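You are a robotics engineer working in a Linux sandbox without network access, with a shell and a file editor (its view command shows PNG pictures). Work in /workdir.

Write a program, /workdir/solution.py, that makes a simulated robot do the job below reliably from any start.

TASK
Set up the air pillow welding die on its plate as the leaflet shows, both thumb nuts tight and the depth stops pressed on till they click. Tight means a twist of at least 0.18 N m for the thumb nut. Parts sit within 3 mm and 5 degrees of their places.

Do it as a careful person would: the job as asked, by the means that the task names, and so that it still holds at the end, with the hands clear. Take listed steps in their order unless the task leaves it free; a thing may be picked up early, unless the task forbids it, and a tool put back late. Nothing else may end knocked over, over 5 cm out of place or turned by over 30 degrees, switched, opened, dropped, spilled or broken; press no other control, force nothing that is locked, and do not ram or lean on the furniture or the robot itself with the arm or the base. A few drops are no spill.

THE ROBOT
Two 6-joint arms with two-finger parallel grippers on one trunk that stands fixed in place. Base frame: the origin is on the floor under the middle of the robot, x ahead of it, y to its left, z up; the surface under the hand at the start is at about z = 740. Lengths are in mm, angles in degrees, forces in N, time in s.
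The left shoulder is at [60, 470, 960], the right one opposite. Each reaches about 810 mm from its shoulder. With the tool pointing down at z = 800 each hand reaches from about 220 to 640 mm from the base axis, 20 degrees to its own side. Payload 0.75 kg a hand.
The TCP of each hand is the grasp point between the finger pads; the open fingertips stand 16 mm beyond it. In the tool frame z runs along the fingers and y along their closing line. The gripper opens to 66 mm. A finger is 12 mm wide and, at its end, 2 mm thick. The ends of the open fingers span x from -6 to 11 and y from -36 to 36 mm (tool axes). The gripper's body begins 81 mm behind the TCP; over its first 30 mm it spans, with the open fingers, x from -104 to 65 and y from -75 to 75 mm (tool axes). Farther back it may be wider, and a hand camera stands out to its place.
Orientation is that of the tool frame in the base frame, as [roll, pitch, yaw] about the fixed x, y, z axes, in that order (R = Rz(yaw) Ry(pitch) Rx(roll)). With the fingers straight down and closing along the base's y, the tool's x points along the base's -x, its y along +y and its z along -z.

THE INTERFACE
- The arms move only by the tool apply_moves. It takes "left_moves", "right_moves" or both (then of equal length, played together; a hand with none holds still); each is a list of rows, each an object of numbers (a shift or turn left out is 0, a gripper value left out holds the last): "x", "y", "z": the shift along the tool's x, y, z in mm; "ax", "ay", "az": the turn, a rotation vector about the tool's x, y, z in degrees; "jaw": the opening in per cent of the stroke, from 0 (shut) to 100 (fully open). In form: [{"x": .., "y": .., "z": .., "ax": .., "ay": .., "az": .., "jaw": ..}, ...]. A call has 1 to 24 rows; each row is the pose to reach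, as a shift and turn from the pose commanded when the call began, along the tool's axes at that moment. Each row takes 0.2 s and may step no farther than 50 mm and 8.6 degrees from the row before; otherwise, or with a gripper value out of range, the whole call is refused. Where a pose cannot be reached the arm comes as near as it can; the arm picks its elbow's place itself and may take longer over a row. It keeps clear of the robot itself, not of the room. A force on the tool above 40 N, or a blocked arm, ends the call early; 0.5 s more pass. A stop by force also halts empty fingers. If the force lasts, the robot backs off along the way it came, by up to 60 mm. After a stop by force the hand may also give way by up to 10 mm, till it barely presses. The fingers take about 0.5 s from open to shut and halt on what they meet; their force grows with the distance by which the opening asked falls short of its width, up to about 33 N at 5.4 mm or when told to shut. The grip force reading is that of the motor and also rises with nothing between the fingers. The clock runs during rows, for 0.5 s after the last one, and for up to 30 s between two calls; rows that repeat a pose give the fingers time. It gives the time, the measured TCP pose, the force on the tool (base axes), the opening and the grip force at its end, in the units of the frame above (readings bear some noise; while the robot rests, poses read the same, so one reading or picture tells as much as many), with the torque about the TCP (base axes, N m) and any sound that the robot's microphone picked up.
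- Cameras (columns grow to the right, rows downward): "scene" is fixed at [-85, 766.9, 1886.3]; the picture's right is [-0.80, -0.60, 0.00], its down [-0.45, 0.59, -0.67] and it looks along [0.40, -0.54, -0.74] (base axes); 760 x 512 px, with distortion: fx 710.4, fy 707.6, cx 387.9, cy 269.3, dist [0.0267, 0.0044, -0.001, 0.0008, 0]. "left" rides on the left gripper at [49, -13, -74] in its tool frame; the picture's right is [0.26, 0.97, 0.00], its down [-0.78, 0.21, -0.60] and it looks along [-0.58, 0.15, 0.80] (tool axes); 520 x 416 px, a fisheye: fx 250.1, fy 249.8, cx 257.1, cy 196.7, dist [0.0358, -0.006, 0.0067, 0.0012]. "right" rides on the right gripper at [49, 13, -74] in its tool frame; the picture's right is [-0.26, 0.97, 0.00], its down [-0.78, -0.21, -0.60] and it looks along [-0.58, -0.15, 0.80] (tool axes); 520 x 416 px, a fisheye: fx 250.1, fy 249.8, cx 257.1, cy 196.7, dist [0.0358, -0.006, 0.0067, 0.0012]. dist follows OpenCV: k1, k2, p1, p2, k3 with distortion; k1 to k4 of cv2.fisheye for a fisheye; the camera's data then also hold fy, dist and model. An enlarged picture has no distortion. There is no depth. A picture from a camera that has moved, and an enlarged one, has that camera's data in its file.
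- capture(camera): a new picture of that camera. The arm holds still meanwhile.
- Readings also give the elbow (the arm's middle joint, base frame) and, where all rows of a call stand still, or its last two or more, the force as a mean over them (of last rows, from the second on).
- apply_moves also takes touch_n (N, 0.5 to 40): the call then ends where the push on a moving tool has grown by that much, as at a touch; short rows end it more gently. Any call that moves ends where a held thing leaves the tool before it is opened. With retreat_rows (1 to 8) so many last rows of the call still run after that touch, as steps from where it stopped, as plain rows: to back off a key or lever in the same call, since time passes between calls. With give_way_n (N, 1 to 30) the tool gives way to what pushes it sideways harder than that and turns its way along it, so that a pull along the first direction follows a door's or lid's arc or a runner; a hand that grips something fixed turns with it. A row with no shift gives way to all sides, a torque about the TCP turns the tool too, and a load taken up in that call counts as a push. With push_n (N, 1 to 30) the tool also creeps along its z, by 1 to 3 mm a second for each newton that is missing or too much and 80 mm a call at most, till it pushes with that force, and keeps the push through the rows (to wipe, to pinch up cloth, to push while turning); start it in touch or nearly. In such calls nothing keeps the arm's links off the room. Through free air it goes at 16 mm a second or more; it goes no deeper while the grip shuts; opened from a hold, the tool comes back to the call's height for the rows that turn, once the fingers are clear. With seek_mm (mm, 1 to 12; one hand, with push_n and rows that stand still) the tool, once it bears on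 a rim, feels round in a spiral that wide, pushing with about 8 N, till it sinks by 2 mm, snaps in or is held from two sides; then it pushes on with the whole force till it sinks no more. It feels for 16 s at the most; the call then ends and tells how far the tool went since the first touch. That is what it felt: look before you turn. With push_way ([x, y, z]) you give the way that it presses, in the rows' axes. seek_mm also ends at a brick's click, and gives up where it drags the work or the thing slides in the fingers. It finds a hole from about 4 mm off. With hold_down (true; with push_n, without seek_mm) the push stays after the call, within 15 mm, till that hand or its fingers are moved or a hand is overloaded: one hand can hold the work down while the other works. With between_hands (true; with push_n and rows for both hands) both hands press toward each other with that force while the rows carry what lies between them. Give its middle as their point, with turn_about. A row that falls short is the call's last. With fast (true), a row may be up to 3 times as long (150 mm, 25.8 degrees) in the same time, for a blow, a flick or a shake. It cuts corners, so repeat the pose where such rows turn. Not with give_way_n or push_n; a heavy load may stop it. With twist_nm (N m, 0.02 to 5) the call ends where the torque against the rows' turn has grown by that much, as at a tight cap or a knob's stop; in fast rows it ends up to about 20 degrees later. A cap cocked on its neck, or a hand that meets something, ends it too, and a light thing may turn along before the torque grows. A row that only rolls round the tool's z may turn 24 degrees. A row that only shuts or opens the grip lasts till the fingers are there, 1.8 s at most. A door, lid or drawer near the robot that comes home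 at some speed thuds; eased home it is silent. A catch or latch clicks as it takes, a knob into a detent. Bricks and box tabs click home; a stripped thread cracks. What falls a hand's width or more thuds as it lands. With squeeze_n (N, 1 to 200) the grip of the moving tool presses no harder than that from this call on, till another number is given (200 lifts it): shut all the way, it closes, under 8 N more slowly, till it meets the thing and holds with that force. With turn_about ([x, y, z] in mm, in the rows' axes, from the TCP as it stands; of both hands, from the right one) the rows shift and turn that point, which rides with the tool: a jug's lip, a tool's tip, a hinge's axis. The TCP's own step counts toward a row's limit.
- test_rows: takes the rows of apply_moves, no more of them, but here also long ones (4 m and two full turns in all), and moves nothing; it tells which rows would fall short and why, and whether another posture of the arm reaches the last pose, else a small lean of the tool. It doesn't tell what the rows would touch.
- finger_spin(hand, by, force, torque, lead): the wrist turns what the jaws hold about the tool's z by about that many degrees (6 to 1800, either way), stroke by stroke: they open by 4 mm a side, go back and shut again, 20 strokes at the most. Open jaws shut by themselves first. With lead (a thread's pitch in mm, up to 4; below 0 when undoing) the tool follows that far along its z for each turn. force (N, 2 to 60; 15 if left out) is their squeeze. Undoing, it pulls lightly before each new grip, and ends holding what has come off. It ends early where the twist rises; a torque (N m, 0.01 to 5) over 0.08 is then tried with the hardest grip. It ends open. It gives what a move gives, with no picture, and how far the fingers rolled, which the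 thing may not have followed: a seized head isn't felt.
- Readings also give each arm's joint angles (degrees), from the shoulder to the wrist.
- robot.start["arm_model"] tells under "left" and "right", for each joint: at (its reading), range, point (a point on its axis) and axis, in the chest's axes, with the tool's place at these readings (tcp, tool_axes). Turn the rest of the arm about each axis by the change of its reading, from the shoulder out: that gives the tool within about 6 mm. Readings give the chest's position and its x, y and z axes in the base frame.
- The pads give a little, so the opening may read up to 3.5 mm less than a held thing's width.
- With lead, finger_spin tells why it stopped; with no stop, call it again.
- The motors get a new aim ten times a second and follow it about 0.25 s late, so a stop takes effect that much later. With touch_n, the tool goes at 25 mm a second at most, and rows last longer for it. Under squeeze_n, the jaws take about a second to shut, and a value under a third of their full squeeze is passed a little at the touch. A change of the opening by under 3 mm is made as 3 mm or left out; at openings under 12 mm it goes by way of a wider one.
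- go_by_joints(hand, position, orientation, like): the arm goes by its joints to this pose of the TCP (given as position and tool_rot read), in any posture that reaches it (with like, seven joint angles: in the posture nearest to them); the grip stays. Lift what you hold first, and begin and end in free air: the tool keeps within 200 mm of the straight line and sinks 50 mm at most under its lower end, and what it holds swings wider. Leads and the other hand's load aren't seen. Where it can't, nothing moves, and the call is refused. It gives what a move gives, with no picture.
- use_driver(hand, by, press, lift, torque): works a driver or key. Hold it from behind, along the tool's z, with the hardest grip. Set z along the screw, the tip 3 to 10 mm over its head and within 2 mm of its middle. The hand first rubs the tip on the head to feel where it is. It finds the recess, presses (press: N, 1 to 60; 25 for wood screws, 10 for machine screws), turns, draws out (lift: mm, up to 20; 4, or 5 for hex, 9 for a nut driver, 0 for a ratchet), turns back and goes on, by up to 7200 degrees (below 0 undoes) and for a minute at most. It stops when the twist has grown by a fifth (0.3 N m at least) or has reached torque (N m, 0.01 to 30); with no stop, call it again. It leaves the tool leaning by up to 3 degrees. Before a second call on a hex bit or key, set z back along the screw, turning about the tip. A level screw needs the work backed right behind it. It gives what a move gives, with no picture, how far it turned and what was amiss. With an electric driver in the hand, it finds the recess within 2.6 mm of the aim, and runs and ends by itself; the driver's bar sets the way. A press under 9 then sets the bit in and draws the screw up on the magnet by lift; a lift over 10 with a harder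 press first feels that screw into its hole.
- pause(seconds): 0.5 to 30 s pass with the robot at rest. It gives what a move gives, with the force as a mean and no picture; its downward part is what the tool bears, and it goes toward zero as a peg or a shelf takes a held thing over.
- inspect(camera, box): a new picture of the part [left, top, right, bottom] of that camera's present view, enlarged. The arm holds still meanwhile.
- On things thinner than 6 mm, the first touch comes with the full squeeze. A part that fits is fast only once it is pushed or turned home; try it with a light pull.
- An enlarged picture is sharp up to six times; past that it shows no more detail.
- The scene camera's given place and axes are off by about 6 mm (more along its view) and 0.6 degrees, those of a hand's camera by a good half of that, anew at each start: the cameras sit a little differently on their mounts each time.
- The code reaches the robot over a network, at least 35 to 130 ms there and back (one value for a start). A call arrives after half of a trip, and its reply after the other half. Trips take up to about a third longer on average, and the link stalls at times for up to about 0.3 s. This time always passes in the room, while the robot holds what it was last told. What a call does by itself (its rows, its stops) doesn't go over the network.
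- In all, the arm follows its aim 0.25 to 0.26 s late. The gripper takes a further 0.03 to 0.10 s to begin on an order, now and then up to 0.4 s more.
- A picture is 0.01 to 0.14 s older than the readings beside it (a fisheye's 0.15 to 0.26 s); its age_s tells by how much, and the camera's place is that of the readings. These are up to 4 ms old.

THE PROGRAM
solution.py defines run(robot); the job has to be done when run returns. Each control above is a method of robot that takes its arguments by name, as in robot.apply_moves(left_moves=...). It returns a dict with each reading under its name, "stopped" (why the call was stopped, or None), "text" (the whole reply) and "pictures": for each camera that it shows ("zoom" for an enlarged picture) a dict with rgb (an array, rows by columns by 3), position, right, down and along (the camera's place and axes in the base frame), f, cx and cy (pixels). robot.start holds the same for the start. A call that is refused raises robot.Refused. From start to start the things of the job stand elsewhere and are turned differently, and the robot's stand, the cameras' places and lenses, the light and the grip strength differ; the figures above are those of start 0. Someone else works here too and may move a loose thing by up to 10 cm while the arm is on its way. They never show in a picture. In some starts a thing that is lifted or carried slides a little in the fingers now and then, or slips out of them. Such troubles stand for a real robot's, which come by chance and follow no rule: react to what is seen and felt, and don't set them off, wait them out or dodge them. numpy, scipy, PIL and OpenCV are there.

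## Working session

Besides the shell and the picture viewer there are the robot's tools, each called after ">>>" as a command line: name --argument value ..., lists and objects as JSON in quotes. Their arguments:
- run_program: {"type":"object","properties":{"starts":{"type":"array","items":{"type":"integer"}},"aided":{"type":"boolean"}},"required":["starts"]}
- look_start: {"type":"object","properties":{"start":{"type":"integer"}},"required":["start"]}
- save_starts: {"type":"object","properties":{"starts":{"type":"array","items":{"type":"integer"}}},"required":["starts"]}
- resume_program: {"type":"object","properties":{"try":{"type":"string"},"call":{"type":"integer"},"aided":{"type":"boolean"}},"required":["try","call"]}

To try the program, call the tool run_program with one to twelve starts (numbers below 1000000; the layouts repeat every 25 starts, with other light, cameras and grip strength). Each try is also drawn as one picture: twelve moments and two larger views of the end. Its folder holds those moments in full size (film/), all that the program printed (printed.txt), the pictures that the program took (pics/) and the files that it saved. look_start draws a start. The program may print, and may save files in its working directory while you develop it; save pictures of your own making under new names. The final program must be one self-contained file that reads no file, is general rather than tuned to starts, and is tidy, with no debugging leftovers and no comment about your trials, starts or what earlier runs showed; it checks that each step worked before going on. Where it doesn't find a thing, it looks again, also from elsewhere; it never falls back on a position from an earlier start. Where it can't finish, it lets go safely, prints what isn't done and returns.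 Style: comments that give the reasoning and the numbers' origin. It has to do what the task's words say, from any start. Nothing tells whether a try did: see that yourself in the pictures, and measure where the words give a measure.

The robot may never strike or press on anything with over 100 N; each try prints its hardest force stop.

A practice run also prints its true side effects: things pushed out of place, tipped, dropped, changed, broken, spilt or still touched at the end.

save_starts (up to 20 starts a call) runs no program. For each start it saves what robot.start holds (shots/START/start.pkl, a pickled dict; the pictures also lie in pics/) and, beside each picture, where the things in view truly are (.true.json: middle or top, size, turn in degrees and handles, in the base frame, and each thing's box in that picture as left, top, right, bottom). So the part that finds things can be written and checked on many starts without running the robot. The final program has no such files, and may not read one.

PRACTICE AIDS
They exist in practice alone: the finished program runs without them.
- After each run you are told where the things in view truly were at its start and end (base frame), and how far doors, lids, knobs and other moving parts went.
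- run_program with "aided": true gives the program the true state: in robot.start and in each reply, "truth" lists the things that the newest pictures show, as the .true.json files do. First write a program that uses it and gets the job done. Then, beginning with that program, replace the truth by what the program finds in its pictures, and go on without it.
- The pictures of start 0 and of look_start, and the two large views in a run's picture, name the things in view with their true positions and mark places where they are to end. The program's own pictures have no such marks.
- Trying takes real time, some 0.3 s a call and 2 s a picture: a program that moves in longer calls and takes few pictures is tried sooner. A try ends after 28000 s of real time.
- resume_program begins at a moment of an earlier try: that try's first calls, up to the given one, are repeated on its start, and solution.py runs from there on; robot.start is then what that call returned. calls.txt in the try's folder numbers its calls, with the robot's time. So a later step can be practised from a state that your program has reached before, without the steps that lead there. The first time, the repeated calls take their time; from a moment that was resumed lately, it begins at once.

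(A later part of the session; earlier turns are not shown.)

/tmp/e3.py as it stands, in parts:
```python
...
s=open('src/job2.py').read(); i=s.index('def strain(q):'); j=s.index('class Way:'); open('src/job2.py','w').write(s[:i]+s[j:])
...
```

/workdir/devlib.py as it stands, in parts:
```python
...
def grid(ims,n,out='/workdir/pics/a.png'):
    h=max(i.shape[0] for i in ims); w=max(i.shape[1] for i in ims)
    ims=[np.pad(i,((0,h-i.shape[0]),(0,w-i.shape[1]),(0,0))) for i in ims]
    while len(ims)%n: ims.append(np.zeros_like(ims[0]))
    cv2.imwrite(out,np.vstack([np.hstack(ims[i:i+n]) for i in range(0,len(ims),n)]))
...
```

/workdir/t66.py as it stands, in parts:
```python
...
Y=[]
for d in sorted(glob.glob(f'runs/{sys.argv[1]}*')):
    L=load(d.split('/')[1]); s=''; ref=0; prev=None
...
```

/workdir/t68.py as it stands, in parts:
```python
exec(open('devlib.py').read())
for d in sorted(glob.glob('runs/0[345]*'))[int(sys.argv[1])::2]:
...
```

>>> run_program --starts '[20,21,22,23,24,208,209,211,214,215,216,219]'

```text
start 20: the program ran to its end; ended at 1383 s after 1170 calls; force stops 0; side effects: none; picture: runs/053_start20/film.png
truly, at the start (base frame, mm): die plate middle [555.0, 0.0, 759.0], turned -90.0 degrees; corner rule middle [377.0, 364.0, 757.0], turned -84.0 degrees; corner rule middle [635.0, 324.0, 757.0], turned 7.0 degrees; corner rule middle [372.0, -323.0, 757.0], turned -86.0 degrees; corner rule middle [473.0, -424.0, 757.0], turned 109.0 degrees; long rule middle [490.0, 243.0, 757.0], turned 3.0 degrees; short rule middle [403.0, -208.0, 757.0], turned -4.0 degrees; clamp bar middle [535.0, -281.0, 745.0], turned -85.0 degrees; long rule middle [475.0, 289.0, 757.0], turned -1.0 degrees; short rule middle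 [588.0, -220.0, 757.0], turned 18.0 degrees; clamp bar middle [501.0, -346.0, 745.0], turned -98.0 degrees; valve ring middle [471.0, 362.0, 753.0], turned -77.0 degrees; quilting button middle [523.0, 433.0, 753.0], turned -89.0 degrees; quilting button middle [682.0, 233.0, 753.0], turned -112.0 degrees; quilting button middle [685.0, -199.0, 753.0], turned -63.0 degrees; thumb nut middle [694.0, 348.0, 747.0], turned -120.0 degrees
truly, at the end (base frame, mm): die plate middle [359.0, -2.0, 759.0], turned -90.0 degrees; corner rule middle [426.0, 119.0, 767.0], turned 0.0 degrees; corner rule middle [293.0, 119.0, 767.0], turned 90.0 degrees; corner rule middle [425.0, -124.0, 767.0], turned -90.0 degrees; corner rule middle [292.0, -123.0, 767.0], turned 180.0 degrees; long rule middle [434.0, -1.0, 767.0], turned -90.0 degrees; short rule middle [360.0, 128.0, 767.0], turned 0.0 degrees; clamp bar middle [359.0, 52.0, 763.0], turned -90.0 degrees; long rule middle [284.0, 0.0, 767.0], turned -90.0 degrees; short rule middle [357.0, -133.0, 767.0], turned 0.0 degrees; clamp bar middle [359.0, -58.0, 763.0], turned -90.0 degrees; valve ring middle [333.0, 97.0, 771.0], turned -115.0 degrees; quilting button middle [317.0, -2.0, 771.0], turned -141.0 degrees; quilting button middle [359.0, -2.0, 771.0], turned -51.0 degrees; quilting button middle [401.0, -2.0, 771.0], turned -96.0 degrees; thumb nut middle [360.0, 53.0, 775.0], turned 6.0 degrees
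Trouble: a button has slipped out of the fingers.
The die is set up.

start 21: the program ran to its end; ended at 1516 s after 1309 calls; force stops 0; side effects: none; picture: runs/053_start21/film.png
truly, at the start (base frame, mm): die plate middle [555.0, 0.0, 759.0], turned -90.0 degrees; corner rule middle [424.0, 361.0, 757.0], turned -88.0 degrees; corner rule middle [538.0, 353.0, 757.0], turned -17.0 degrees; corner rule middle [377.0, -292.0, 757.0], turned -62.0 degrees; corner rule middle [499.0, -425.0, 757.0], turned 80.0 degrees; long rule middle [504.0, 220.0, 757.0], turned 14.0 degrees; short rule middle [416.0, -214.0, 757.0], turned -19.0 degrees; clamp bar middle [527.0, -276.0, 745.0], turned -88.0 degrees; long rule middle [574.0, 289.0, 757.0], turned -3.0 degrees; short rule middle [733.0, -182.0, 757.0], turned -16.0 degrees; clamp bar middle [472.0, -354.0, 745.0], turned -100.0 degrees; valve ring middle [600.0, 457.0, 753.0], turned -71.0 degrees; quilting button middle [375.0, 379.0, 753.0], turned -83.0 degrees; quilting button middle [740.0, 228.0, 753.0], turned -103.0 degrees; quilting button middle [648.0, -271.0, 753.0], turned -84.0 degrees; thumb nut middle [696.0, 199.0, 747.0], turned -84.0 degrees
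truly, at the end (base frame, mm): die plate middle [351.0, -2.0, 759.0], turned -90.0 degrees; corner rule middle [284.0, 119.0, 767.0], turned 90.0 degrees; corner rule middle [417.0, 120.0, 767.0], turned 0.0 degrees; corner rule middle [286.0, -124.0, 767.0], turned -180.0 degrees; corner rule middle [418.0, -123.0, 767.0], turned -90.0 degrees; long rule middle [426.0, -1.0, 767.0], turned -90.0 degrees; short rule middle [350.0, 128.0, 767.0], turned -180.0 degrees; clamp bar middle [351.0, 53.0, 763.0], turned -90.0 degrees; long rule middle [276.0, -3.0, 767.0], turned -90.0 degrees; short rule middle [351.0, -132.0, 767.0], turned -180.0 degrees; clamp bar middle [351.0, -57.0, 763.0], turned 90.0 degrees; valve ring middle [324.0, 97.0, 771.0], turned 3.0 degrees; quilting button middle [351.0, -2.0, 771.0], turned 157.0 degrees; quilting button middle [309.0, -3.0, 771.0], turned 4.0 degrees; quilting button middle [393.0, -2.0, 771.0], turned -132.0 degrees; thumb nut middle [351.0, 53.0, 775.0], turned -30.0 degrees
Trouble: a short has slipped out of the fingers.
Trouble: a short lies askew in the fingers.
The die is set up.

start 22: the program ran to its end; ended at 1335 s after 1162 calls; force stops 0; side effects: none; picture: runs/053_start22/film.png
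truly, at the start (base frame, mm): die plate middle [555.0, 0.0, 759.0], turned -90.0 degrees; corner rule middle [393.0, 360.0, 757.0], turned -91.0 degrees; corner rule middle [498.0, 346.0, 757.0], turned 14.0 degrees; corner rule middle [399.0, -398.0, 757.0], turned -120.0 degrees; corner rule middle [495.0, -394.0, 757.0], turned 74.0 degrees; long rule middle [576.0, 235.0, 757.0], turned 6.0 degrees; short rule middle [505.0, -232.0, 757.0], turned 0.0 degrees; clamp bar middle [478.0, -280.0, 745.0], turned -89.0 degrees; long rule middle [460.0, 288.0, 757.0], turned -6.0 degrees; short rule middle [679.0, -217.0, 757.0], turned 20.0 degrees; clamp bar middle [446.0, -339.0, 745.0], turned -96.0 degrees; valve ring middle [600.0, 427.0, 753.0], turned -124.0 degrees; quilting button middle [368.0, 425.0, 753.0], turned -63.0 degrees; quilting button middle [707.0, 196.0, 753.0], turned -74.0 degrees; quilting button middle [551.0, -323.0, 753.0], turned -58.0 degrees; thumb nut middle [644.0, 295.0, 747.0], turned -94.0 degrees
truly, at the end (base frame, mm): die plate middle [358.0, -4.0, 759.0], turned -91.0 degrees; corner rule middle [293.0, 118.0, 767.0], turned 89.0 degrees; corner rule middle [426.0, 117.0, 767.0], turned -1.0 degrees; corner rule middle [290.0, -124.0, 767.0], turned 179.0 degrees; corner rule middle [423.0, -126.0, 767.0], turned -90.0 degrees; long rule middle [283.0, -2.0, 767.0], turned -91.0 degrees; short rule middle [355.0, -134.0, 767.0], turned -1.0 degrees; clamp bar middle [358.0, 50.0, 763.0], turned 89.0 degrees; long rule middle [433.0, -4.0, 767.0], turned 89.0 degrees; short rule middle [361.0, 126.0, 767.0], turned -1.0 degrees; clamp bar middle [357.0, -59.0, 763.0], turned 89.0 degrees; valve ring middle [333.0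, 96.0, 771.0], turned 105.0 degrees; quilting button middle [358.0, -4.0, 771.0], turned -126.0 degrees; quilting button middle [316.0, -4.0, 771.0], turned 135.0 degrees; quilting button middle [400.0, -4.0, 771.0], turned -17.0 degrees; thumb nut middle [359.0, 51.0, 775.0], turned 57.0 degrees
Trouble: a corner is not where it was.
The die is set up.

start 23: the program ran to its end; ended at 1347 s after 1166 calls; force stops 0; side effects: none; picture: runs/053_start23/film.png
truly, at the start (base frame, mm): die plate middle [555.0, 0.0, 759.0], turned -90.0 degrees; corner rule middle [616.0, 324.0, 757.0], turned -121.0 degrees; corner rule middle [477.0, 358.0, 757.0], turned -22.0 degrees; corner rule middle [468.0, -403.0, 757.0], turned -122.0 degrees; corner rule middle [564.0, -396.0, 757.0], turned 97.0 degrees; long rule middle [550.0, 232.0, 757.0], turned 8.0 degrees; short rule middle [414.0, -212.0, 757.0], turned 5.0 degrees; clamp bar middle [465.0, -281.0, 745.0], turned -87.0 degrees; long rule middle [545.0, 277.0, 757.0], turned 0.0 degrees; short rule middle [599.0, -224.0, 757.0], turned 23.0 degrees; clamp bar middle [499.0, -328.0, 745.0], turned -87.0 degrees; valve ring middle [556.0, 398.0, 753.0], turned -73.0 degrees; quilting button middle [359.0, 376.0, 753.0], turned -123.0 degrees; quilting button middle [686.0, 205.0, 753.0], turned -75.0 degrees; quilting button middle [608.0, -315.0, 753.0], turned -84.0 degrees; thumb nut middle [728.0, 307.0, 747.0], turned -102.0 degrees
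truly, at the end (base frame, mm): die plate middle [354.0, -1.0, 759.0], turned -90.0 degrees; corner rule middle [287.0, 120.0, 767.0], turned 90.0 degrees; corner rule middle [420.0, 120.0, 767.0], turned 0.0 degrees; corner rule middle [288.0, -122.0, 767.0], turned -180.0 degrees; corner rule middle [420.0, -122.0, 767.0], turned -90.0 degrees; long rule middle [279.0, 0.0, 767.0], turned -90.0 degrees; short rule middle [353.0, -131.0, 767.0], turned 0.0 degrees; clamp bar middle [353.0, 54.0, 763.0], turned -90.0 degrees; long rule middle [428.0, -2.0, 767.0], turned 90.0 degrees; short rule middle [354.0, 129.0, 767.0], turned 0.0 degrees; clamp bar middle [354.0, -57.0, 763.0], turned 90.0 degrees; valve ring middle [328.0, 98.0, 771.0], turned 129.0 degrees; quilting button middle [353.0, -1.0, 771.0], turned -140.0 degrees; quilting button middle [312.0, -1.0, 771.0], turned 132.0 degrees; quilting button middle [396.0, -1.0, 771.0], turned -50.0 degrees; thumb nut middle [354.0, 54.0, 775.0], turned 71.0 degrees
Trouble: a bar is not where it was.
The die is set up.

start 24: the program ran to its end; ended at 1495 s after 1277 calls; force stops 0; side effects: none; picture: runs/053_start24/film.png
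truly, at the start (base frame, mm): die plate middle [555.0, 0.0, 759.0], turned -90.0 degrees; corner rule middle [408.0, 368.0, 757.0], turned -100.0 degrees; corner rule middle [622.0, 300.0, 757.0], turned -35.0 degrees; corner rule middle [419.0, -275.0, 757.0], turned -79.0 degrees; corner rule middle [430.0, -426.0, 757.0], turned 76.0 degrees; long rule middle [544.0, 226.0, 757.0], turned 3.0 degrees; short rule middle [443.0, -208.0, 757.0], turned -8.0 degrees; clamp bar middle [525.0, -280.0, 745.0], turned -90.0 degrees; long rule middle [477.0, 279.0, 757.0], turned -7.0 degrees; short rule middle [680.0, -229.0, 757.0], turned -24.0 degrees; clamp bar middle [482.0, -343.0, 745.0], turned -94.0 degrees; valve ring middle [584.0, 381.0, 753.0], turned -88.0 degrees; quilting button middle [580.0, 465.0, 753.0], turned -104.0 degrees; quilting button middle [685.0, 120.0, 753.0], turned -91.0 degrees; quilting button middle [639.0, -295.0, 753.0], turned -78.0 degrees; thumb nut middle [678.0, 280.0, 747.0], turned -83.0 degrees
truly, at the end (base frame, mm): die plate middle [360.0, -3.0, 759.0], turned -90.0 degrees; corner rule middle [427.0, 118.0, 767.0], turned 0.0 degrees; corner rule middle [294.0, 119.0, 767.0], turned 90.0 degrees; corner rule middle [294.0, -124.0, 767.0], turned 180.0 degrees; corner rule middle [426.0, -124.0, 767.0], turned -90.0 degrees; long rule middle [285.0, -1.0, 767.0], turned -90.0 degrees; short rule middle [361.0, 128.0, 767.0], turned 180.0 degrees; clamp bar middle [360.0, -58.0, 763.0], turned -90.0 degrees; long rule middle [436.0, -5.0, 767.0], turned 90.0 degrees; short rule middle [360.0, -133.0, 767.0], turned 180.0 degrees; clamp bar middle [360.0, 53.0, 763.0], turned 90.0 degrees; valve ring middle [335.0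, 96.0, 771.0], turned 13.0 degrees; quilting button middle [360.0, -2.0, 771.0], turned -170.0 degrees; quilting button middle [318.0, -2.0, 771.0], turned -164.0 degrees; quilting button middle [403.0, -3.0, 771.0], turned -39.0 degrees; thumb nut middle [361.0, 52.0, 775.0], turned 4.0 degrees
Trouble: a ring is not where it was.
Trouble: a bar has slipped out of the fingers.
The die is set up.

start 208: the program ran to its end; ended at 1265 s after 1117 calls; force stops 0; side effects: none; picture: runs/053_start208/film.png
truly, at the start (base frame, mm): die plate middle [555.0, 0.0, 759.0], turned -90.0 degrees; corner rule middle [422.0, 366.0, 757.0], turned -111.0 degrees; corner rule middle [510.0, 342.0, 757.0], turned 2.0 degrees; corner rule middle [416.0, -407.0, 757.0], turned -119.0 degrees; corner rule middle [594.0, -441.0, 757.0], turned 59.0 degrees; long rule middle [554.0, 225.0, 757.0], turned 6.0 degrees; short rule middle [402.0, -224.0, 757.0], turned -22.0 degrees; clamp bar middle [491.0, -297.0, 745.0], turned -89.0 degrees; long rule middle [488.0, 285.0, 757.0], turned -1.0 degrees; short rule middle [666.0, -216.0, 757.0], turned 26.0 degrees; clamp bar middle [531.0, -364.0, 745.0], turned -92.0 degrees; valve ring middle [580.0, 389.0, 753.0], turned -82.0 degrees; quilting button middle [546.0, 433.0, 753.0], turned -71.0 degrees; quilting button middle [726.0, 226.0, 753.0], turned -109.0 degrees; quilting button middle [629.0, -315.0, 753.0], turned -85.0 degrees; thumb nut middle [729.0, 300.0, 747.0], turned -108.0 degrees
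truly, at the end (base frame, mm): die plate middle [360.0, 1.0, 759.0], turned -90.0 degrees; corner rule middle [293.0, 122.0, 767.0], turned 90.0 degrees; corner rule middle [426.0, 123.0, 767.0], turned 0.0 degrees; corner rule middle [427.0, -120.0, 767.0], turned -90.0 degrees; corner rule middle [294.0, -120.0, 767.0], turned -180.0 degrees; long rule middle [285.0, 2.0, 767.0], turned -90.0 degrees; short rule middle [360.0, 131.0, 767.0], turned -180.0 degrees; clamp bar middle [360.0, -54.0, 763.0], turned -90.0 degrees; long rule middle [435.0, 2.0, 767.0], turned 90.0 degrees; short rule middle [361.0, -129.0, 767.0], turned 0.0 degrees; clamp bar middle [359.0, 56.0, 763.0], turned 90.0 degrees; valve ring middle [333.0, 100.0, 771.0], turned -141.0 degrees; quilting button middle [360.0, 1.0, 771.0], turned -110.0 degrees; quilting button middle [318.0, 1.0, 771.0], turned 102.0 degrees; quilting button middle [402.0, 1.0, 771.0], turned -77.0 degrees; thumb nut middle [360.0, 56.0, 775.0], turned -64.0 degrees
The die is set up.

start 209: the program ran to its end; ended at 1235 s after 1082 calls; force stops 0; side effects: none; picture: runs/053_start209/film.png
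truly, at the start (base frame, mm): die plate middle [555.0, 0.0, 759.0], turned -90.0 degrees; corner rule middle [419.0, 366.0, 757.0], turned -110.0 degrees; corner rule middle [564.0, 333.0, 757.0], turned 1.0 degrees; corner rule middle [388.0, -270.0, 757.0], turned -112.0 degrees; long rule middle [473.0, 223.0, 757.0], turned -13.0 degrees; short rule middle [443.0, -210.0, 757.0], turned -6.0 degrees; clamp bar middle [506.0, -296.0, 745.0], turned -89.0 degrees; long rule middle [552.0, 280.0, 757.0], turned 0.0 degrees; short rule middle [666.0, -244.0, 757.0], turned 7.0 degrees; clamp bar middle [499.0, -370.0, 745.0], turned -107.0 degrees; valve ring middle [554.0, 438.0, 753.0], turned -88.0 degrees; quilting button middle [469.0, 324.0, 753.0], turned -84.0 degrees; quilting button middle [698.0, 217.0, 753.0], turned -123.0 degrees; quilting button middle [546.0, -222.0, 753.0], turned -90.0 degrees; thumb nut middle [629.0, 331.0, 747.0], turned -120.0 degrees; depth stop middle [665.0, 384.0, 752.0], turned -51.0 degrees
truly, at the end (base frame, mm): die plate middle [365.0, 1.0, 759.0], turned -89.0 degrees; corner rule middle [296.0, 121.0, 767.0], turned 91.0 degrees; corner rule middle [428.0, 124.0, 767.0], turned 1.0 degrees; corner rule middle [434.0, -119.0, 767.0], turned -89.0 degrees; corner rule middle [301.0, -121.0, 767.0], turned -179.0 degrees; long rule middle [440.0, 3.0, 767.0], turned 91.0 degrees; short rule middle [361.0, 131.0, 767.0], turned -179.0 degrees; clamp bar middle [363.0, 57.0, 763.0], turned -89.0 degrees; long rule middle [289.0, 1.0, 767.0], turned -89.0 degrees; short rule middle [367.0, -129.0, 767.0], turned 1.0 degrees; clamp bar middle [365.0, -54.0, 763.0], turned -89.0 degrees; valve ring middle [336.0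, 100.0, 771.0], turned 34.0 degrees; quilting button middle [406.0, 2.0, 771.0], turned 169.0 degrees; quilting button middle [323.0, 0.0, 771.0], turned 87.0 degrees; quilting button middle [365.0, 1.0, 771.0], turned 10.0 degrees; thumb nut middle [363.0, 56.0, 775.0], turned 43.0 degrees
The die is set up.

start 211: the program ran to its end; ended at 1344 s after 1111 calls; force stops 0; side effects: none; picture: runs/053_start211/film.png
truly, at the start (base frame, mm): die plate middle [555.0, 0.0, 759.0], turned -90.0 degrees; corner rule middle [485.0, 366.0, 757.0], turned -74.0 degrees; corner rule middle [557.0, 344.0, 757.0], turned -3.0 degrees; corner rule middle [398.0, -354.0, 757.0], turned -100.0 degrees; corner rule middle [498.0, -430.0, 757.0], turned 102.0 degrees; long rule middle [557.0, 218.0, 757.0], turned -1.0 degrees; short rule middle [504.0, -207.0, 757.0], turned 0.0 degrees; clamp bar middle [448.0, -262.0, 745.0], turned -81.0 degrees; long rule middle [503.0, 296.0, 757.0], turned 2.0 degrees; short rule middle [664.0, -235.0, 757.0], turned 15.0 degrees; clamp bar middle [512.0, -335.0, 745.0], turned -86.0 degrees; valve ring middle [566.0, 413.0, 753.0], turned -74.0 degrees; quilting button middle [382.0, 389.0, 753.0], turned -68.0 degrees; quilting button middle [748.0, 224.0, 753.0], turned -109.0 degrees; quilting button middle [634.0, -303.0, 753.0], turned -115.0 degrees; thumb nut middle [765.0, 301.0, 747.0], turned -92.0 degrees
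truly, at the end (base frame, mm): die plate middle [354.0, 1.0, 759.0], turned -89.0 degrees; corner rule middle [286.0, 122.0, 767.0], turned 91.0 degrees; corner rule middle [419.0, 123.0, 767.0], turned 1.0 degrees; corner rule middle [421.0, -120.0, 767.0], turned -89.0 degrees; corner rule middle [289.0, -121.0, 767.0], turned -179.0 degrees; long rule middle [278.0, 2.0, 767.0], turned -89.0 degrees; short rule middle [354.0, -129.0, 767.0], turned 1.0 degrees; clamp bar middle [354.0, -54.0, 763.0], turned -89.0 degrees; long rule middle [428.0, 4.0, 767.0], turned 91.0 degrees; short rule middle [351.0, 131.0, 767.0], turned 1.0 degrees; clamp bar middle [353.0, 56.0, 763.0], turned -89.0 degrees; valve ring middle [326.0, 100.0, 771.0], turned -48.0 degrees; quilting button middle [353.0, 1.0, 771.0], turned -151.0 degrees; quilting button middle [312.0, 0.0, 771.0], turned -84.0 degrees; quilting button middle [395.0, 1.0, 771.0], turned -76.0 degrees; thumb nut middle [353.0, 56.0, 775.0], turned 120.0 degrees
The die is set up.

start 214: the program ran to its end; ended at 1422 s after 1221 calls; force stops 0; side effects: none; picture: runs/053_start214/film.png
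truly, at the start (base frame, mm): die plate middle [555.0, 0.0, 759.0], turned -90.0 degrees; corner rule middle [409.0, 374.0, 757.0], turned -63.0 degrees; corner rule middle [496.0, 347.0, 757.0], turned 17.0 degrees; corner rule middle [395.0, -375.0, 757.0], turned -118.0 degrees; corner rule middle [475.0, -399.0, 757.0], turned 122.0 degrees; long rule middle [535.0, 220.0, 757.0], turned 6.0 degrees; short rule middle [514.0, -238.0, 757.0], turned -9.0 degrees; clamp bar middle [534.0, -293.0, 745.0], turned -89.0 degrees; long rule middle [499.0, 302.0, 757.0], turned 0.0 degrees; short rule middle [680.0, -216.0, 757.0], turned -14.0 degrees; clamp bar middle [561.0, -337.0, 745.0], turned -89.0 degrees; valve ring middle [625.0, 438.0, 753.0], turned -60.0 degrees; quilting button middle [545.0, 434.0, 753.0], turned -91.0 degrees; quilting button middle [710.0, 214.0, 753.0], turned -110.0 degrees; quilting button middle [755.0, -283.0, 753.0], turned -107.0 degrees; thumb nut middle [646.0, 325.0, 747.0], turned -72.0 degrees
truly, at the end (base frame, mm): die plate middle [359.0, -1.0, 759.0], turned -90.0 degrees; corner rule middle [291.0, 120.0, 767.0], turned 90.0 degrees; corner rule middle [424.0, 121.0, 767.0], turned 0.0 degrees; corner rule middle [293.0, -123.0, 767.0], turned -180.0 degrees; corner rule middle [426.0, -122.0, 767.0], turned -90.0 degrees; long rule middle [283.0, -1.0, 767.0], turned -90.0 degrees; short rule middle [358.0, 129.0, 767.0], turned 0.0 degrees; clamp bar middle [358.0, 53.0, 763.0], turned -90.0 degrees; long rule middle [433.0, 0.0, 767.0], turned 90.0 degrees; short rule middle [358.0, -131.0, 767.0], turned -180.0 degrees; clamp bar middle [359.0, -56.0, 763.0], turned -90.0 degrees; valve ring middle [332.0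, 98.0, 771.0], turned 76.0 degrees; quilting button middle [358.0, -1.0, 771.0], turned -149.0 degrees; quilting button middle [400.0, 0.0, 771.0], turned -80.0 degrees; quilting button middle [317.0, -1.0, 771.0], turned -105.0 degrees; thumb nut middle [358.0, 54.0, 775.0], turned 15.0 degrees
Trouble: the fingers have missed a corner.
The die is set up.

start 215: the program ran to its end; ended at 1378 s after 1176 calls; force stops 0; side effects: none; picture: runs/053_start215/film.png
truly, at the start (base frame, mm): die plate middle [555.0, 0.0, 759.0], turned -90.0 degrees; corner rule middle [438.0, 357.0, 757.0], turned -119.0 degrees; corner rule middle [517.0, 362.0, 757.0], turned -24.0 degrees; corner rule middle [370.0, -275.0, 757.0], turned -101.0 degrees; corner rule middle [508.0, -410.0, 757.0], turned 128.0 degrees; long rule middle [503.0, 218.0, 757.0], turned 6.0 degrees; short rule middle [493.0, -236.0, 757.0], turned -9.0 degrees; clamp bar middle [506.0, -288.0, 745.0], turned -96.0 degrees; long rule middle [522.0, 280.0, 757.0], turned -6.0 degrees; short rule middle [620.0, -232.0, 757.0], turned 17.0 degrees; clamp bar middle [502.0, -344.0, 745.0], turned -84.0 degrees; valve ring middle [574.0, 450.0, 753.0], turned -83.0 degrees; quilting button middle [578.0, 373.0, 753.0], turned -92.0 degrees; quilting button middle [664.0, 296.0, 753.0], turned -127.0 degrees; quilting button middle [615.0, -316.0, 753.0], turned -105.0 degrees; thumb nut middle [682.0, 340.0, 747.0], turned -102.0 degrees
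truly, at the end (base frame, mm): die plate middle [363.0, 2.0, 759.0], turned -89.0 degrees; corner rule middle [295.0, 122.0, 767.0], turned 91.0 degrees; corner rule middle [428.0, 124.0, 767.0], turned 1.0 degrees; corner rule middle [431.0, -118.0, 767.0], turned -89.0 degrees; corner rule middle [299.0, -120.0, 767.0], turned -179.0 degrees; long rule middle [288.0, 2.0, 767.0], turned -89.0 degrees; short rule middle [361.0, 132.0, 767.0], turned 1.0 degrees; clamp bar middle [364.0, -53.0, 763.0], turned -89.0 degrees; long rule middle [438.0, 3.0, 767.0], turned 91.0 degrees; short rule middle [364.0, -128.0, 767.0], turned -179.0 degrees; clamp bar middle [362.0, 57.0, 763.0], turned -89.0 degrees; valve ring middle [335.0, 101.0, 771.0], turned 67.0 degrees; quilting button middle [363.0, 2.0, 771.0], turned 54.0 degrees; quilting button middle [321.0, 2.0, 771.0], turned 59.0 degrees; quilting button middle [406.0, 3.0, 771.0], turned -65.0 degrees; thumb nut middle [362.0, 57.0, 775.0], turned 56.0 degrees
Trouble: a short does not go in.
The die is set up.

start 216: the program ran to its end; ended at 1555 s after 1254 calls; force stops 0; side effects: none; picture: runs/053_start216/film.png
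truly, at the start (base frame, mm): die plate middle [555.0, 0.0, 759.0], turned -90.0 degrees; corner rule middle [454.0, 358.0, 757.0], turned -82.0 degrees; corner rule middle [515.0, 362.0, 757.0], turned -18.0 degrees; corner rule middle [393.0, -415.0, 757.0], turned -73.0 degrees; corner rule middle [508.0, -410.0, 757.0], turned 61.0 degrees; long rule middle [463.0, 228.0, 757.0], turned -13.0 degrees; short rule middle [370.0, -159.0, 757.0], turned -37.0 degrees; clamp bar middle [529.0, -296.0, 745.0], turned -92.0 degrees; long rule middle [545.0, 297.0, 757.0], turned 6.0 degrees; short rule middle [528.0, -230.0, 757.0], turned -21.0 degrees; clamp bar middle [422.0, -352.0, 745.0], turned -94.0 degrees; valve ring middle [606.0, 422.0, 753.0], turned -111.0 degrees; quilting button middle [490.0, 443.0, 753.0], turned -57.0 degrees; quilting button middle [667.0, 248.0, 753.0], turned -73.0 degrees; quilting button middle [642.0, -223.0, 753.0], turned -59.0 degrees; thumb nut middle [707.0, 250.0, 747.0], turned -89.0 degrees
truly, at the end (base frame, mm): die plate middle [357.0, 0.0, 759.0], turned -90.0 degrees; corner rule middle [290.0, 121.0, 767.0], turned 90.0 degrees; corner rule middle [423.0, 121.0, 767.0], turned 0.0 degrees; corner rule middle [291.0, -122.0, 767.0], turned -180.0 degrees; corner rule middle [423.0, -122.0, 767.0], turned -90.0 degrees; long rule middle [432.0, 0.0, 767.0], turned 90.0 degrees; short rule middle [355.0, -131.0, 767.0], turned -180.0 degrees; clamp bar middle [356.0, 55.0, 763.0], turned 90.0 degrees; long rule middle [281.0, -1.0, 767.0], turned -90.0 degrees; short rule middle [356.0, 130.0, 767.0], turned 0.0 degrees; clamp bar middle [356.0, -56.0, 763.0], turned 90.0 degrees; valve ring middle [331.0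, 99.0, 771.0], turned 45.0 degrees; quilting button middle [357.0, 0.0, 771.0], turned -119.0 degrees; quilting button middle [315.0, 0.0, 771.0], turned 125.0 degrees; quilting button middle [399.0, -1.0, 771.0], turned -87.0 degrees; thumb nut middle [357.0, 55.0, 775.0], turned 111.0 degrees
Trouble: a ring is not where it was.
The die is set up.

start 219: the program ran to its end; ended at 1540 s after 1305 calls; force stops 0; side effects: none; picture: runs/053_start219/film.png
truly, at the start (base frame, mm): die plate middle [555.0, 0.0, 759.0], turned -90.0 degrees; corner rule middle [406.0, 359.0, 757.0], turned -101.0 degrees; corner rule middle [491.0, 364.0, 757.0], turned 13.0 degrees; corner rule middle [453.0, -435.0, 757.0], turned -88.0 degrees; corner rule middle [513.0, -401.0, 757.0], turned 114.0 degrees; long rule middle [437.0, 228.0, 757.0], turned -15.0 degrees; short rule middle [389.0, -215.0, 757.0], turned -6.0 degrees; clamp bar middle [510.0, -258.0, 745.0], turned -88.0 degrees; long rule middle [487.0, 294.0, 757.0], turned -5.0 degrees; short rule middle [666.0, -233.0, 757.0], turned -20.0 degrees; clamp bar middle [495.0, -312.0, 745.0], turned -96.0 degrees; valve ring middle [472.0, 456.0, 753.0], turned -95.0 degrees; quilting button middle [347.0, 404.0, 753.0], turned -98.0 degrees; quilting button middle [686.0, 160.0, 753.0], turned -88.0 degrees; quilting button middle [674.0, -336.0, 753.0], turned -72.0 degrees; thumb nut middle [599.0, 237.0, 747.0], turned -96.0 degrees
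truly, at the end (base frame, mm): die plate middle [363.0, -1.0, 759.0], turned -90.0 degrees; corner rule middle [296.0, 120.0, 767.0], turned 90.0 degrees; corner rule middle [429.0, 120.0, 767.0], turned 0.0 degrees; corner rule middle [429.0, -122.0, 767.0], turned -90.0 degrees; corner rule middle [297.0, -123.0, 767.0], turned -180.0 degrees; long rule middle [438.0, 0.0, 767.0], turned 90.0 degrees; short rule middle [361.0, 129.0, 767.0], turned -180.0 degrees; clamp bar middle [362.0, 53.0, 763.0], turned -90.0 degrees; long rule middle [288.0, 0.0, 767.0], turned -90.0 degrees; short rule middle [363.0, -132.0, 767.0], turned -180.0 degrees; clamp bar middle [363.0, -57.0, 763.0], turned 90.0 degrees; valve ring middle [336.0, 98.0, 771.0], turned -141.0 degrees; quilting button middle [363.0, -1.0, 771.0], turned -110.0 degrees; quilting button middle [321.0, -1.0, 771.0], turned 0.0 degrees; quilting button middle [405.0, -1.0, 771.0], turned -103.0 degrees; thumb nut middle [363.0, 54.0, 775.0], turned -4.0 degrees
Trouble: the plate is not within reach yet.
Trouble: a button is not where it was.
The die is set up.
```

```bash
cd /workdir; ls runs/053_start20; ls runs/053_start20/pics | tail -8; ls runs/053_start20/pics | wc -l; cat > t69.py <<'EOF'
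exec(open('devlib.py').read())
ims=[]
for d in sorted(glob.glob(f'runs/{sys.argv[1]}*'),key=lambda s:int(s.split('start')[1])):
    im=cv2.imread(sorted(glob.glob(d+'/film/*.png'))[-1])
    c=cv2.resize(im[215:395,370:570],None,fx=1.9,fy=1.9,interpolation=cv2.INTER_CUBIC); cv2.putText(c,d[9:],(5,20),0,.6,(0,255,255),2); ims.append(c)
grid(ims,4); print(im.shape)
EOF
python t69.py 053
```

```text
calls.txt
film
film.png
pics
printed.txt
solution.py
985_left.json
985_left.png
986_zoom.json
986_zoom.png
989_left.json
989_left.png
990_zoom.json
990_zoom.png
466
(400, 640, 3)
```

View /workdir/pics/a.png

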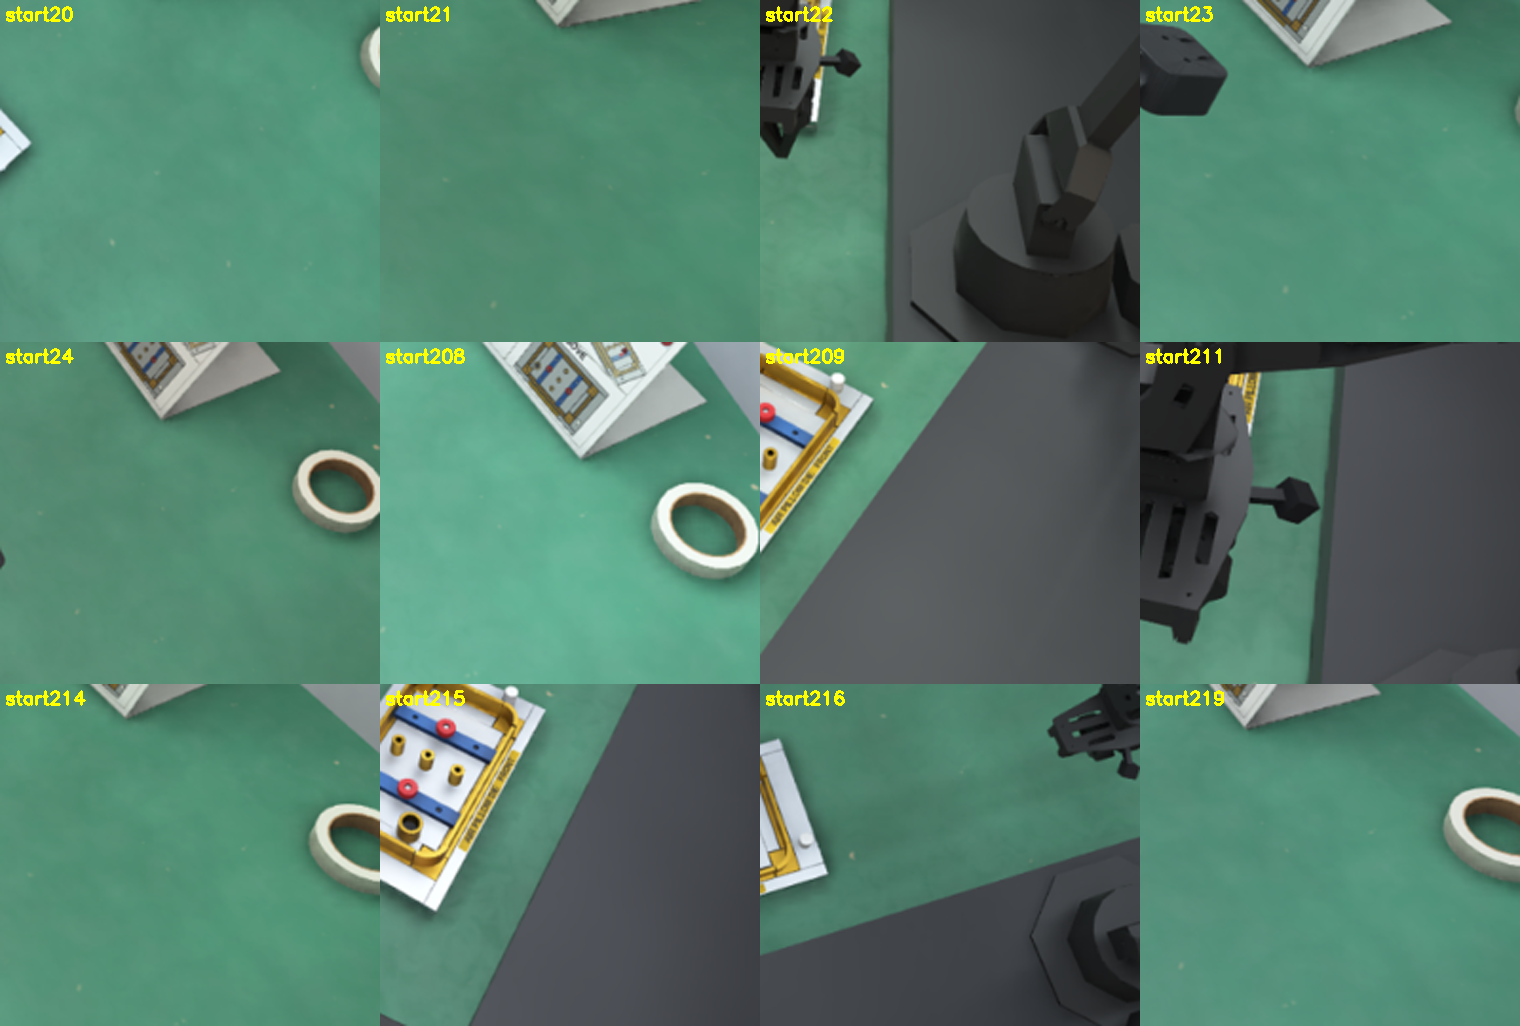

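```bash
cd /workdir && ls && ls runs | tail -15 && cmp solution.py final.py && wc -l solution.py && cat t69.py && ls runs/053_start20 runs/053_start20/film
```

```text
_a.txt
_b.txt
_e.py
_p0.pk
_p1.pk
_q0.pk
_q1.pk
_r.py
an1.py
cal.pkl
cks.pkl
cord
devlib.py
ed.py
exp.py
expA.py
expB.py
expC.py
expD.py
expE.py
face050.pk
face051.pk
face052.pk
faces.pk
fin.py
final.py
fr.npy
ln.py
mk.sh
mont.py
pics
res.py
runs
seatd
seatsum.pk
shots
solution.py
src
src_bak_ctx10
src_bak_ctx11
src_bak_ctx3
src_bak_ctx4
src_bak_ctx5
src_bak_ctx6
src_bak_ctx7
src_bak_ctx8
src_bak_ctx9
start0
t1.py
t10.py
t11.py
t12.py
t13.py
t14.py
t15.py
t16.py
t17.py
t18.py
t19.py
t2.py
t20.py
t21.py
t22.py
t23.py
t24.py
t25.py
t26.py
t27.py
t28.py
t29.py
t3.py
t30.py
t31.py
t32.py
t33.py
t34.py
t35.py
t36.py
t37.py
t38.py
t39.py
t4.py
t40.py
t41.py
t42.py
t43.py
t43_topple.txt
t44.py
t45.py
t46.py
t47.py
t48.py
t49.py
t5.py
t50.py
t51.py
t52.py
t53.py
t54.py
t55.py
t56.py
t57.py
t58.py
t59.py
t6.py
t60.py
t61.py
t62.py
t63.py
t64.py
t65.py
t66.py
t67.py
t68.py
t69.py
t7.py
t8.py
t9.py
tubd
052_start187
052_start188
052_start192
053_start20
053_start208
053_start209
053_start21
053_start211
053_start214
053_start215
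053_start216
053_start219
053_start22
053_start23
053_start24
2048 solution.py
exec(open('devlib.py').read())
ims=[]
for d in sorted(glob.glob(f'runs/{sys.argv[1]}*'),key=lambda s:int(s.split('start')[1])):
    im=cv2.imread(sorted(glob.glob(d+'/film/*.png'))[-1])
    c=cv2.resize(im[215:395,370:570],None,fx=1.9,fy=1.9,interpolation=cv2.INTER_CUBIC); cv2.putText(c,d[9:],(5,20),0,.6,(0,255,255),2); ims.append(c)
grid(ims,4); print(im.shape)
runs/053_start20:
calls.txt
film
film.png
pics
printed.txt
solution.py

runs/053_start20/film:
00_0s.png
01_48s.png
02_91s.png
03_141s.png
04_218s.png
05_334s.png
06_468s.png
07_646s.png
08_794s.png
09_979s.png
10_1142s.png
11_1383s.png
```

```bash
cd /workdir && cat devlib.py | head -60; for d in runs/053_start*; do echo $d $(ls $d/pics/*.png | wc -l) $(ls $d/pics/*.png | xargs -n1 basename | sort -n | tail -6); done; cat runs/053_start20/printed.txt | tail -40
```

```text
import sys,json,glob,time
for _f in ['kin','vis','core']+sorted(f.split('/')[-1][:-3] for f in glob.glob('/workdir/src/job*.py'))+['dev']: exec(compile(open(f'/workdir/src/{_f}.py').read(),_f,'exec'))
np.set_printoptions(suppress=True,linewidth=200,precision=2)
def loadpic(p):
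    c=json.load(open(p[:-4]+'.json')); c['rgb']=cv2.imread(p)[:,:,::-1]; return c
def draw(view,P,sc=1,col=(0,0,255),im=None):
    if im is None: im=cv2.resize(np.clip(view.rgb[:,:,::-1],0,255).astype(np.uint8),None,fx=sc,fy=sc,interpolation=cv2.INTER_CUBIC)
    for u in (view.project(P)+.5)*sc-.5: cv2.circle(im,(int(round(u[0]*8)),int(round(u[1]*8))),6,col,-1,cv2.LINE_AA,3)
    return im
def grid(ims,n,out='/workdir/pics/a.png'):
    h=max(i.shape[0] for i in ims); w=max(i.shape[1] for i in ims)
    ims=[np.pad(i,((0,h-i.shape[0]),(0,w-i.shape[1]),(0,0))) for i in ims]
    while len(ims)%n: ims.append(np.zeros_like(ims[0]))
    cv2.imwrite(out,np.vstack([np.hstack(ims[i:i+n]) for i in range(0,len(ims),n)]))
def pics(L,tag=None,hand=None):
    out=[];t=None
    for i,(n,k,r,c) in enumerate(L):
        if n=='mark': t=k; continue
        if 'left_position' in r: last=r
        if n in('capture','inspect') and (tag is None or t==tag) and (hand is None or k['camera']==hand):
            out.append((k['camera'],list(r['pictures'].values())[0],last,i))
    return out
def fingers_at(T,width):
    return [(FINGERS[s],T@pose(p=(3.6,s*width/2,16))) for s in (-1,1)]
def show(fit,k=0,sc=2):
    view,Q,uv,n=fit.seen[k]
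    im=cv2.resize(np.clip(view.rgb[:,:,::-1],0,255).astype(np.uint8),None,fx=sc,fy=sc,interpolation=cv2.INTER_CUBIC)
    at=view.project(move(fit.T,Q)); r=((at-uv)*n).sum(1)
    for a,u,e in zip(at,uv,r):
        cv2.circle(im,tuple(np.round(((a+.5)*sc-.5)*8).astype(int)),8,(0,255,255) if abs(e)<0.7 else (0,0,255),-1,cv2.LINE_AA,3)
    return im
def load(run):
    d=glob.glob(f'/workdir/runs/{run}*')[0] if '_' not in run else f'/workdir/runs/{run}'
    L=pickle.loads(b''.join(open(f,'rb').read() for f in sorted(glob.glob(d+'/log.*'))))
    for n,k,r in L:
        if n not in('note','refused','start'):
            for p in r.get('pictures',{}).values(): p['png']=p['rgb']
    return L
def pic(r):
    p=dict(list(r['pictures'].values())[0]); p['rgb']=cv2.imdecode(p['png'],1); return p
def notes(L,tag): return [r for n,k,r in L if n=='note' and k==tag]
def replay_views(L,x=None):
    """all hand views with final calibration"""
    class R: start=L[0][2]
    rig=Rig(R); V=[]; rig.cal.x=x; mats={}
    for i,(n,k,r) in enumerate(L):
        if n in('note','refused'): continue
        if 'left_position' in r: rig.reading=r
        if n in('capture','inspect') and k['camera'] in SIDE:
            h=k['camera']; p=pic(r)
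            if n=='capture':
                m=table_colour(p['rgb']); mats[h]=mats[h] if m is None else m
            v=View(p,mat=mats[h]); v.hand=h; v.width=rig.arms[h].width; v.q=rig.arms[h].joints_at(v.given@inv(rig.cal.mount[h])); v.i=i; v.n=r['n']; v.truth=r.get('truth')
            V.append(rig.place(v))
    return rig,V
def views_of(L,job):
    """all hand views of a log, under the calibration of a (thawed) job"""
    rig=job.rig; V=[]; mats={h:a.mat for h,a in rig.arms.items()}; last=None
    for i,(n,k,r) in enumerate(L):
        if n=='note': last=(k,r)
runs/053_start20 233 1204_right.png 1205_zoom.png 1209_right.png 1212_right.png 1213_zoom.png 1222_right.png
runs/053_start208 206 1131_zoom.png 1144_right.png 1145_zoom.png 1152_right.png 1153_zoom.png 1167_right.png
runs/053_start209 198 1110_right.png 1111_zoom.png 1116_right.png 1119_right.png 1120_zoom.png 1133_right.png
runs/053_start21 274 1335_zoom.png 1342_right.png 1343_zoom.png 1350_right.png 1351_zoom.png 1363_right.png
runs/053_start211 202 1136_right.png 1137_zoom.png 1141_right.png 1144_right.png 1145_zoom.png 1160_right.png
runs/053_start214 232 1249_right.png 1250_zoom.png 1254_right.png 1257_right.png 1258_zoom.png 1271_right.png
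runs/053_start215 230 1210_right.png 1211_zoom.png 1215_right.png 1218_right.png 1219_zoom.png 1231_right.png
runs/053_start216 242 1278_zoom.png 1285_right.png 1286_zoom.png 1296_right.png 1297_zoom.png 1310_right.png
runs/053_start219 275 1340_right.png 1341_zoom.png 1345_right.png 1348_right.png 1349_zoom.png 1361_right.png
runs/053_start22 228 1194_right.png 1195_zoom.png 1200_right.png 1203_right.png 1204_zoom.png 1215_right.png
runs/053_start23 233 1197_right.png 1198_zoom.png 1202_right.png 1205_right.png 1206_zoom.png 1220_right.png
runs/053_start24 266 1307_right.png 1308_zoom.png 1312_right.png 1315_right.png 1316_zoom.png 1329_right.png
Trouble: a button has slipped out of the fingers.
The die is set up.
```

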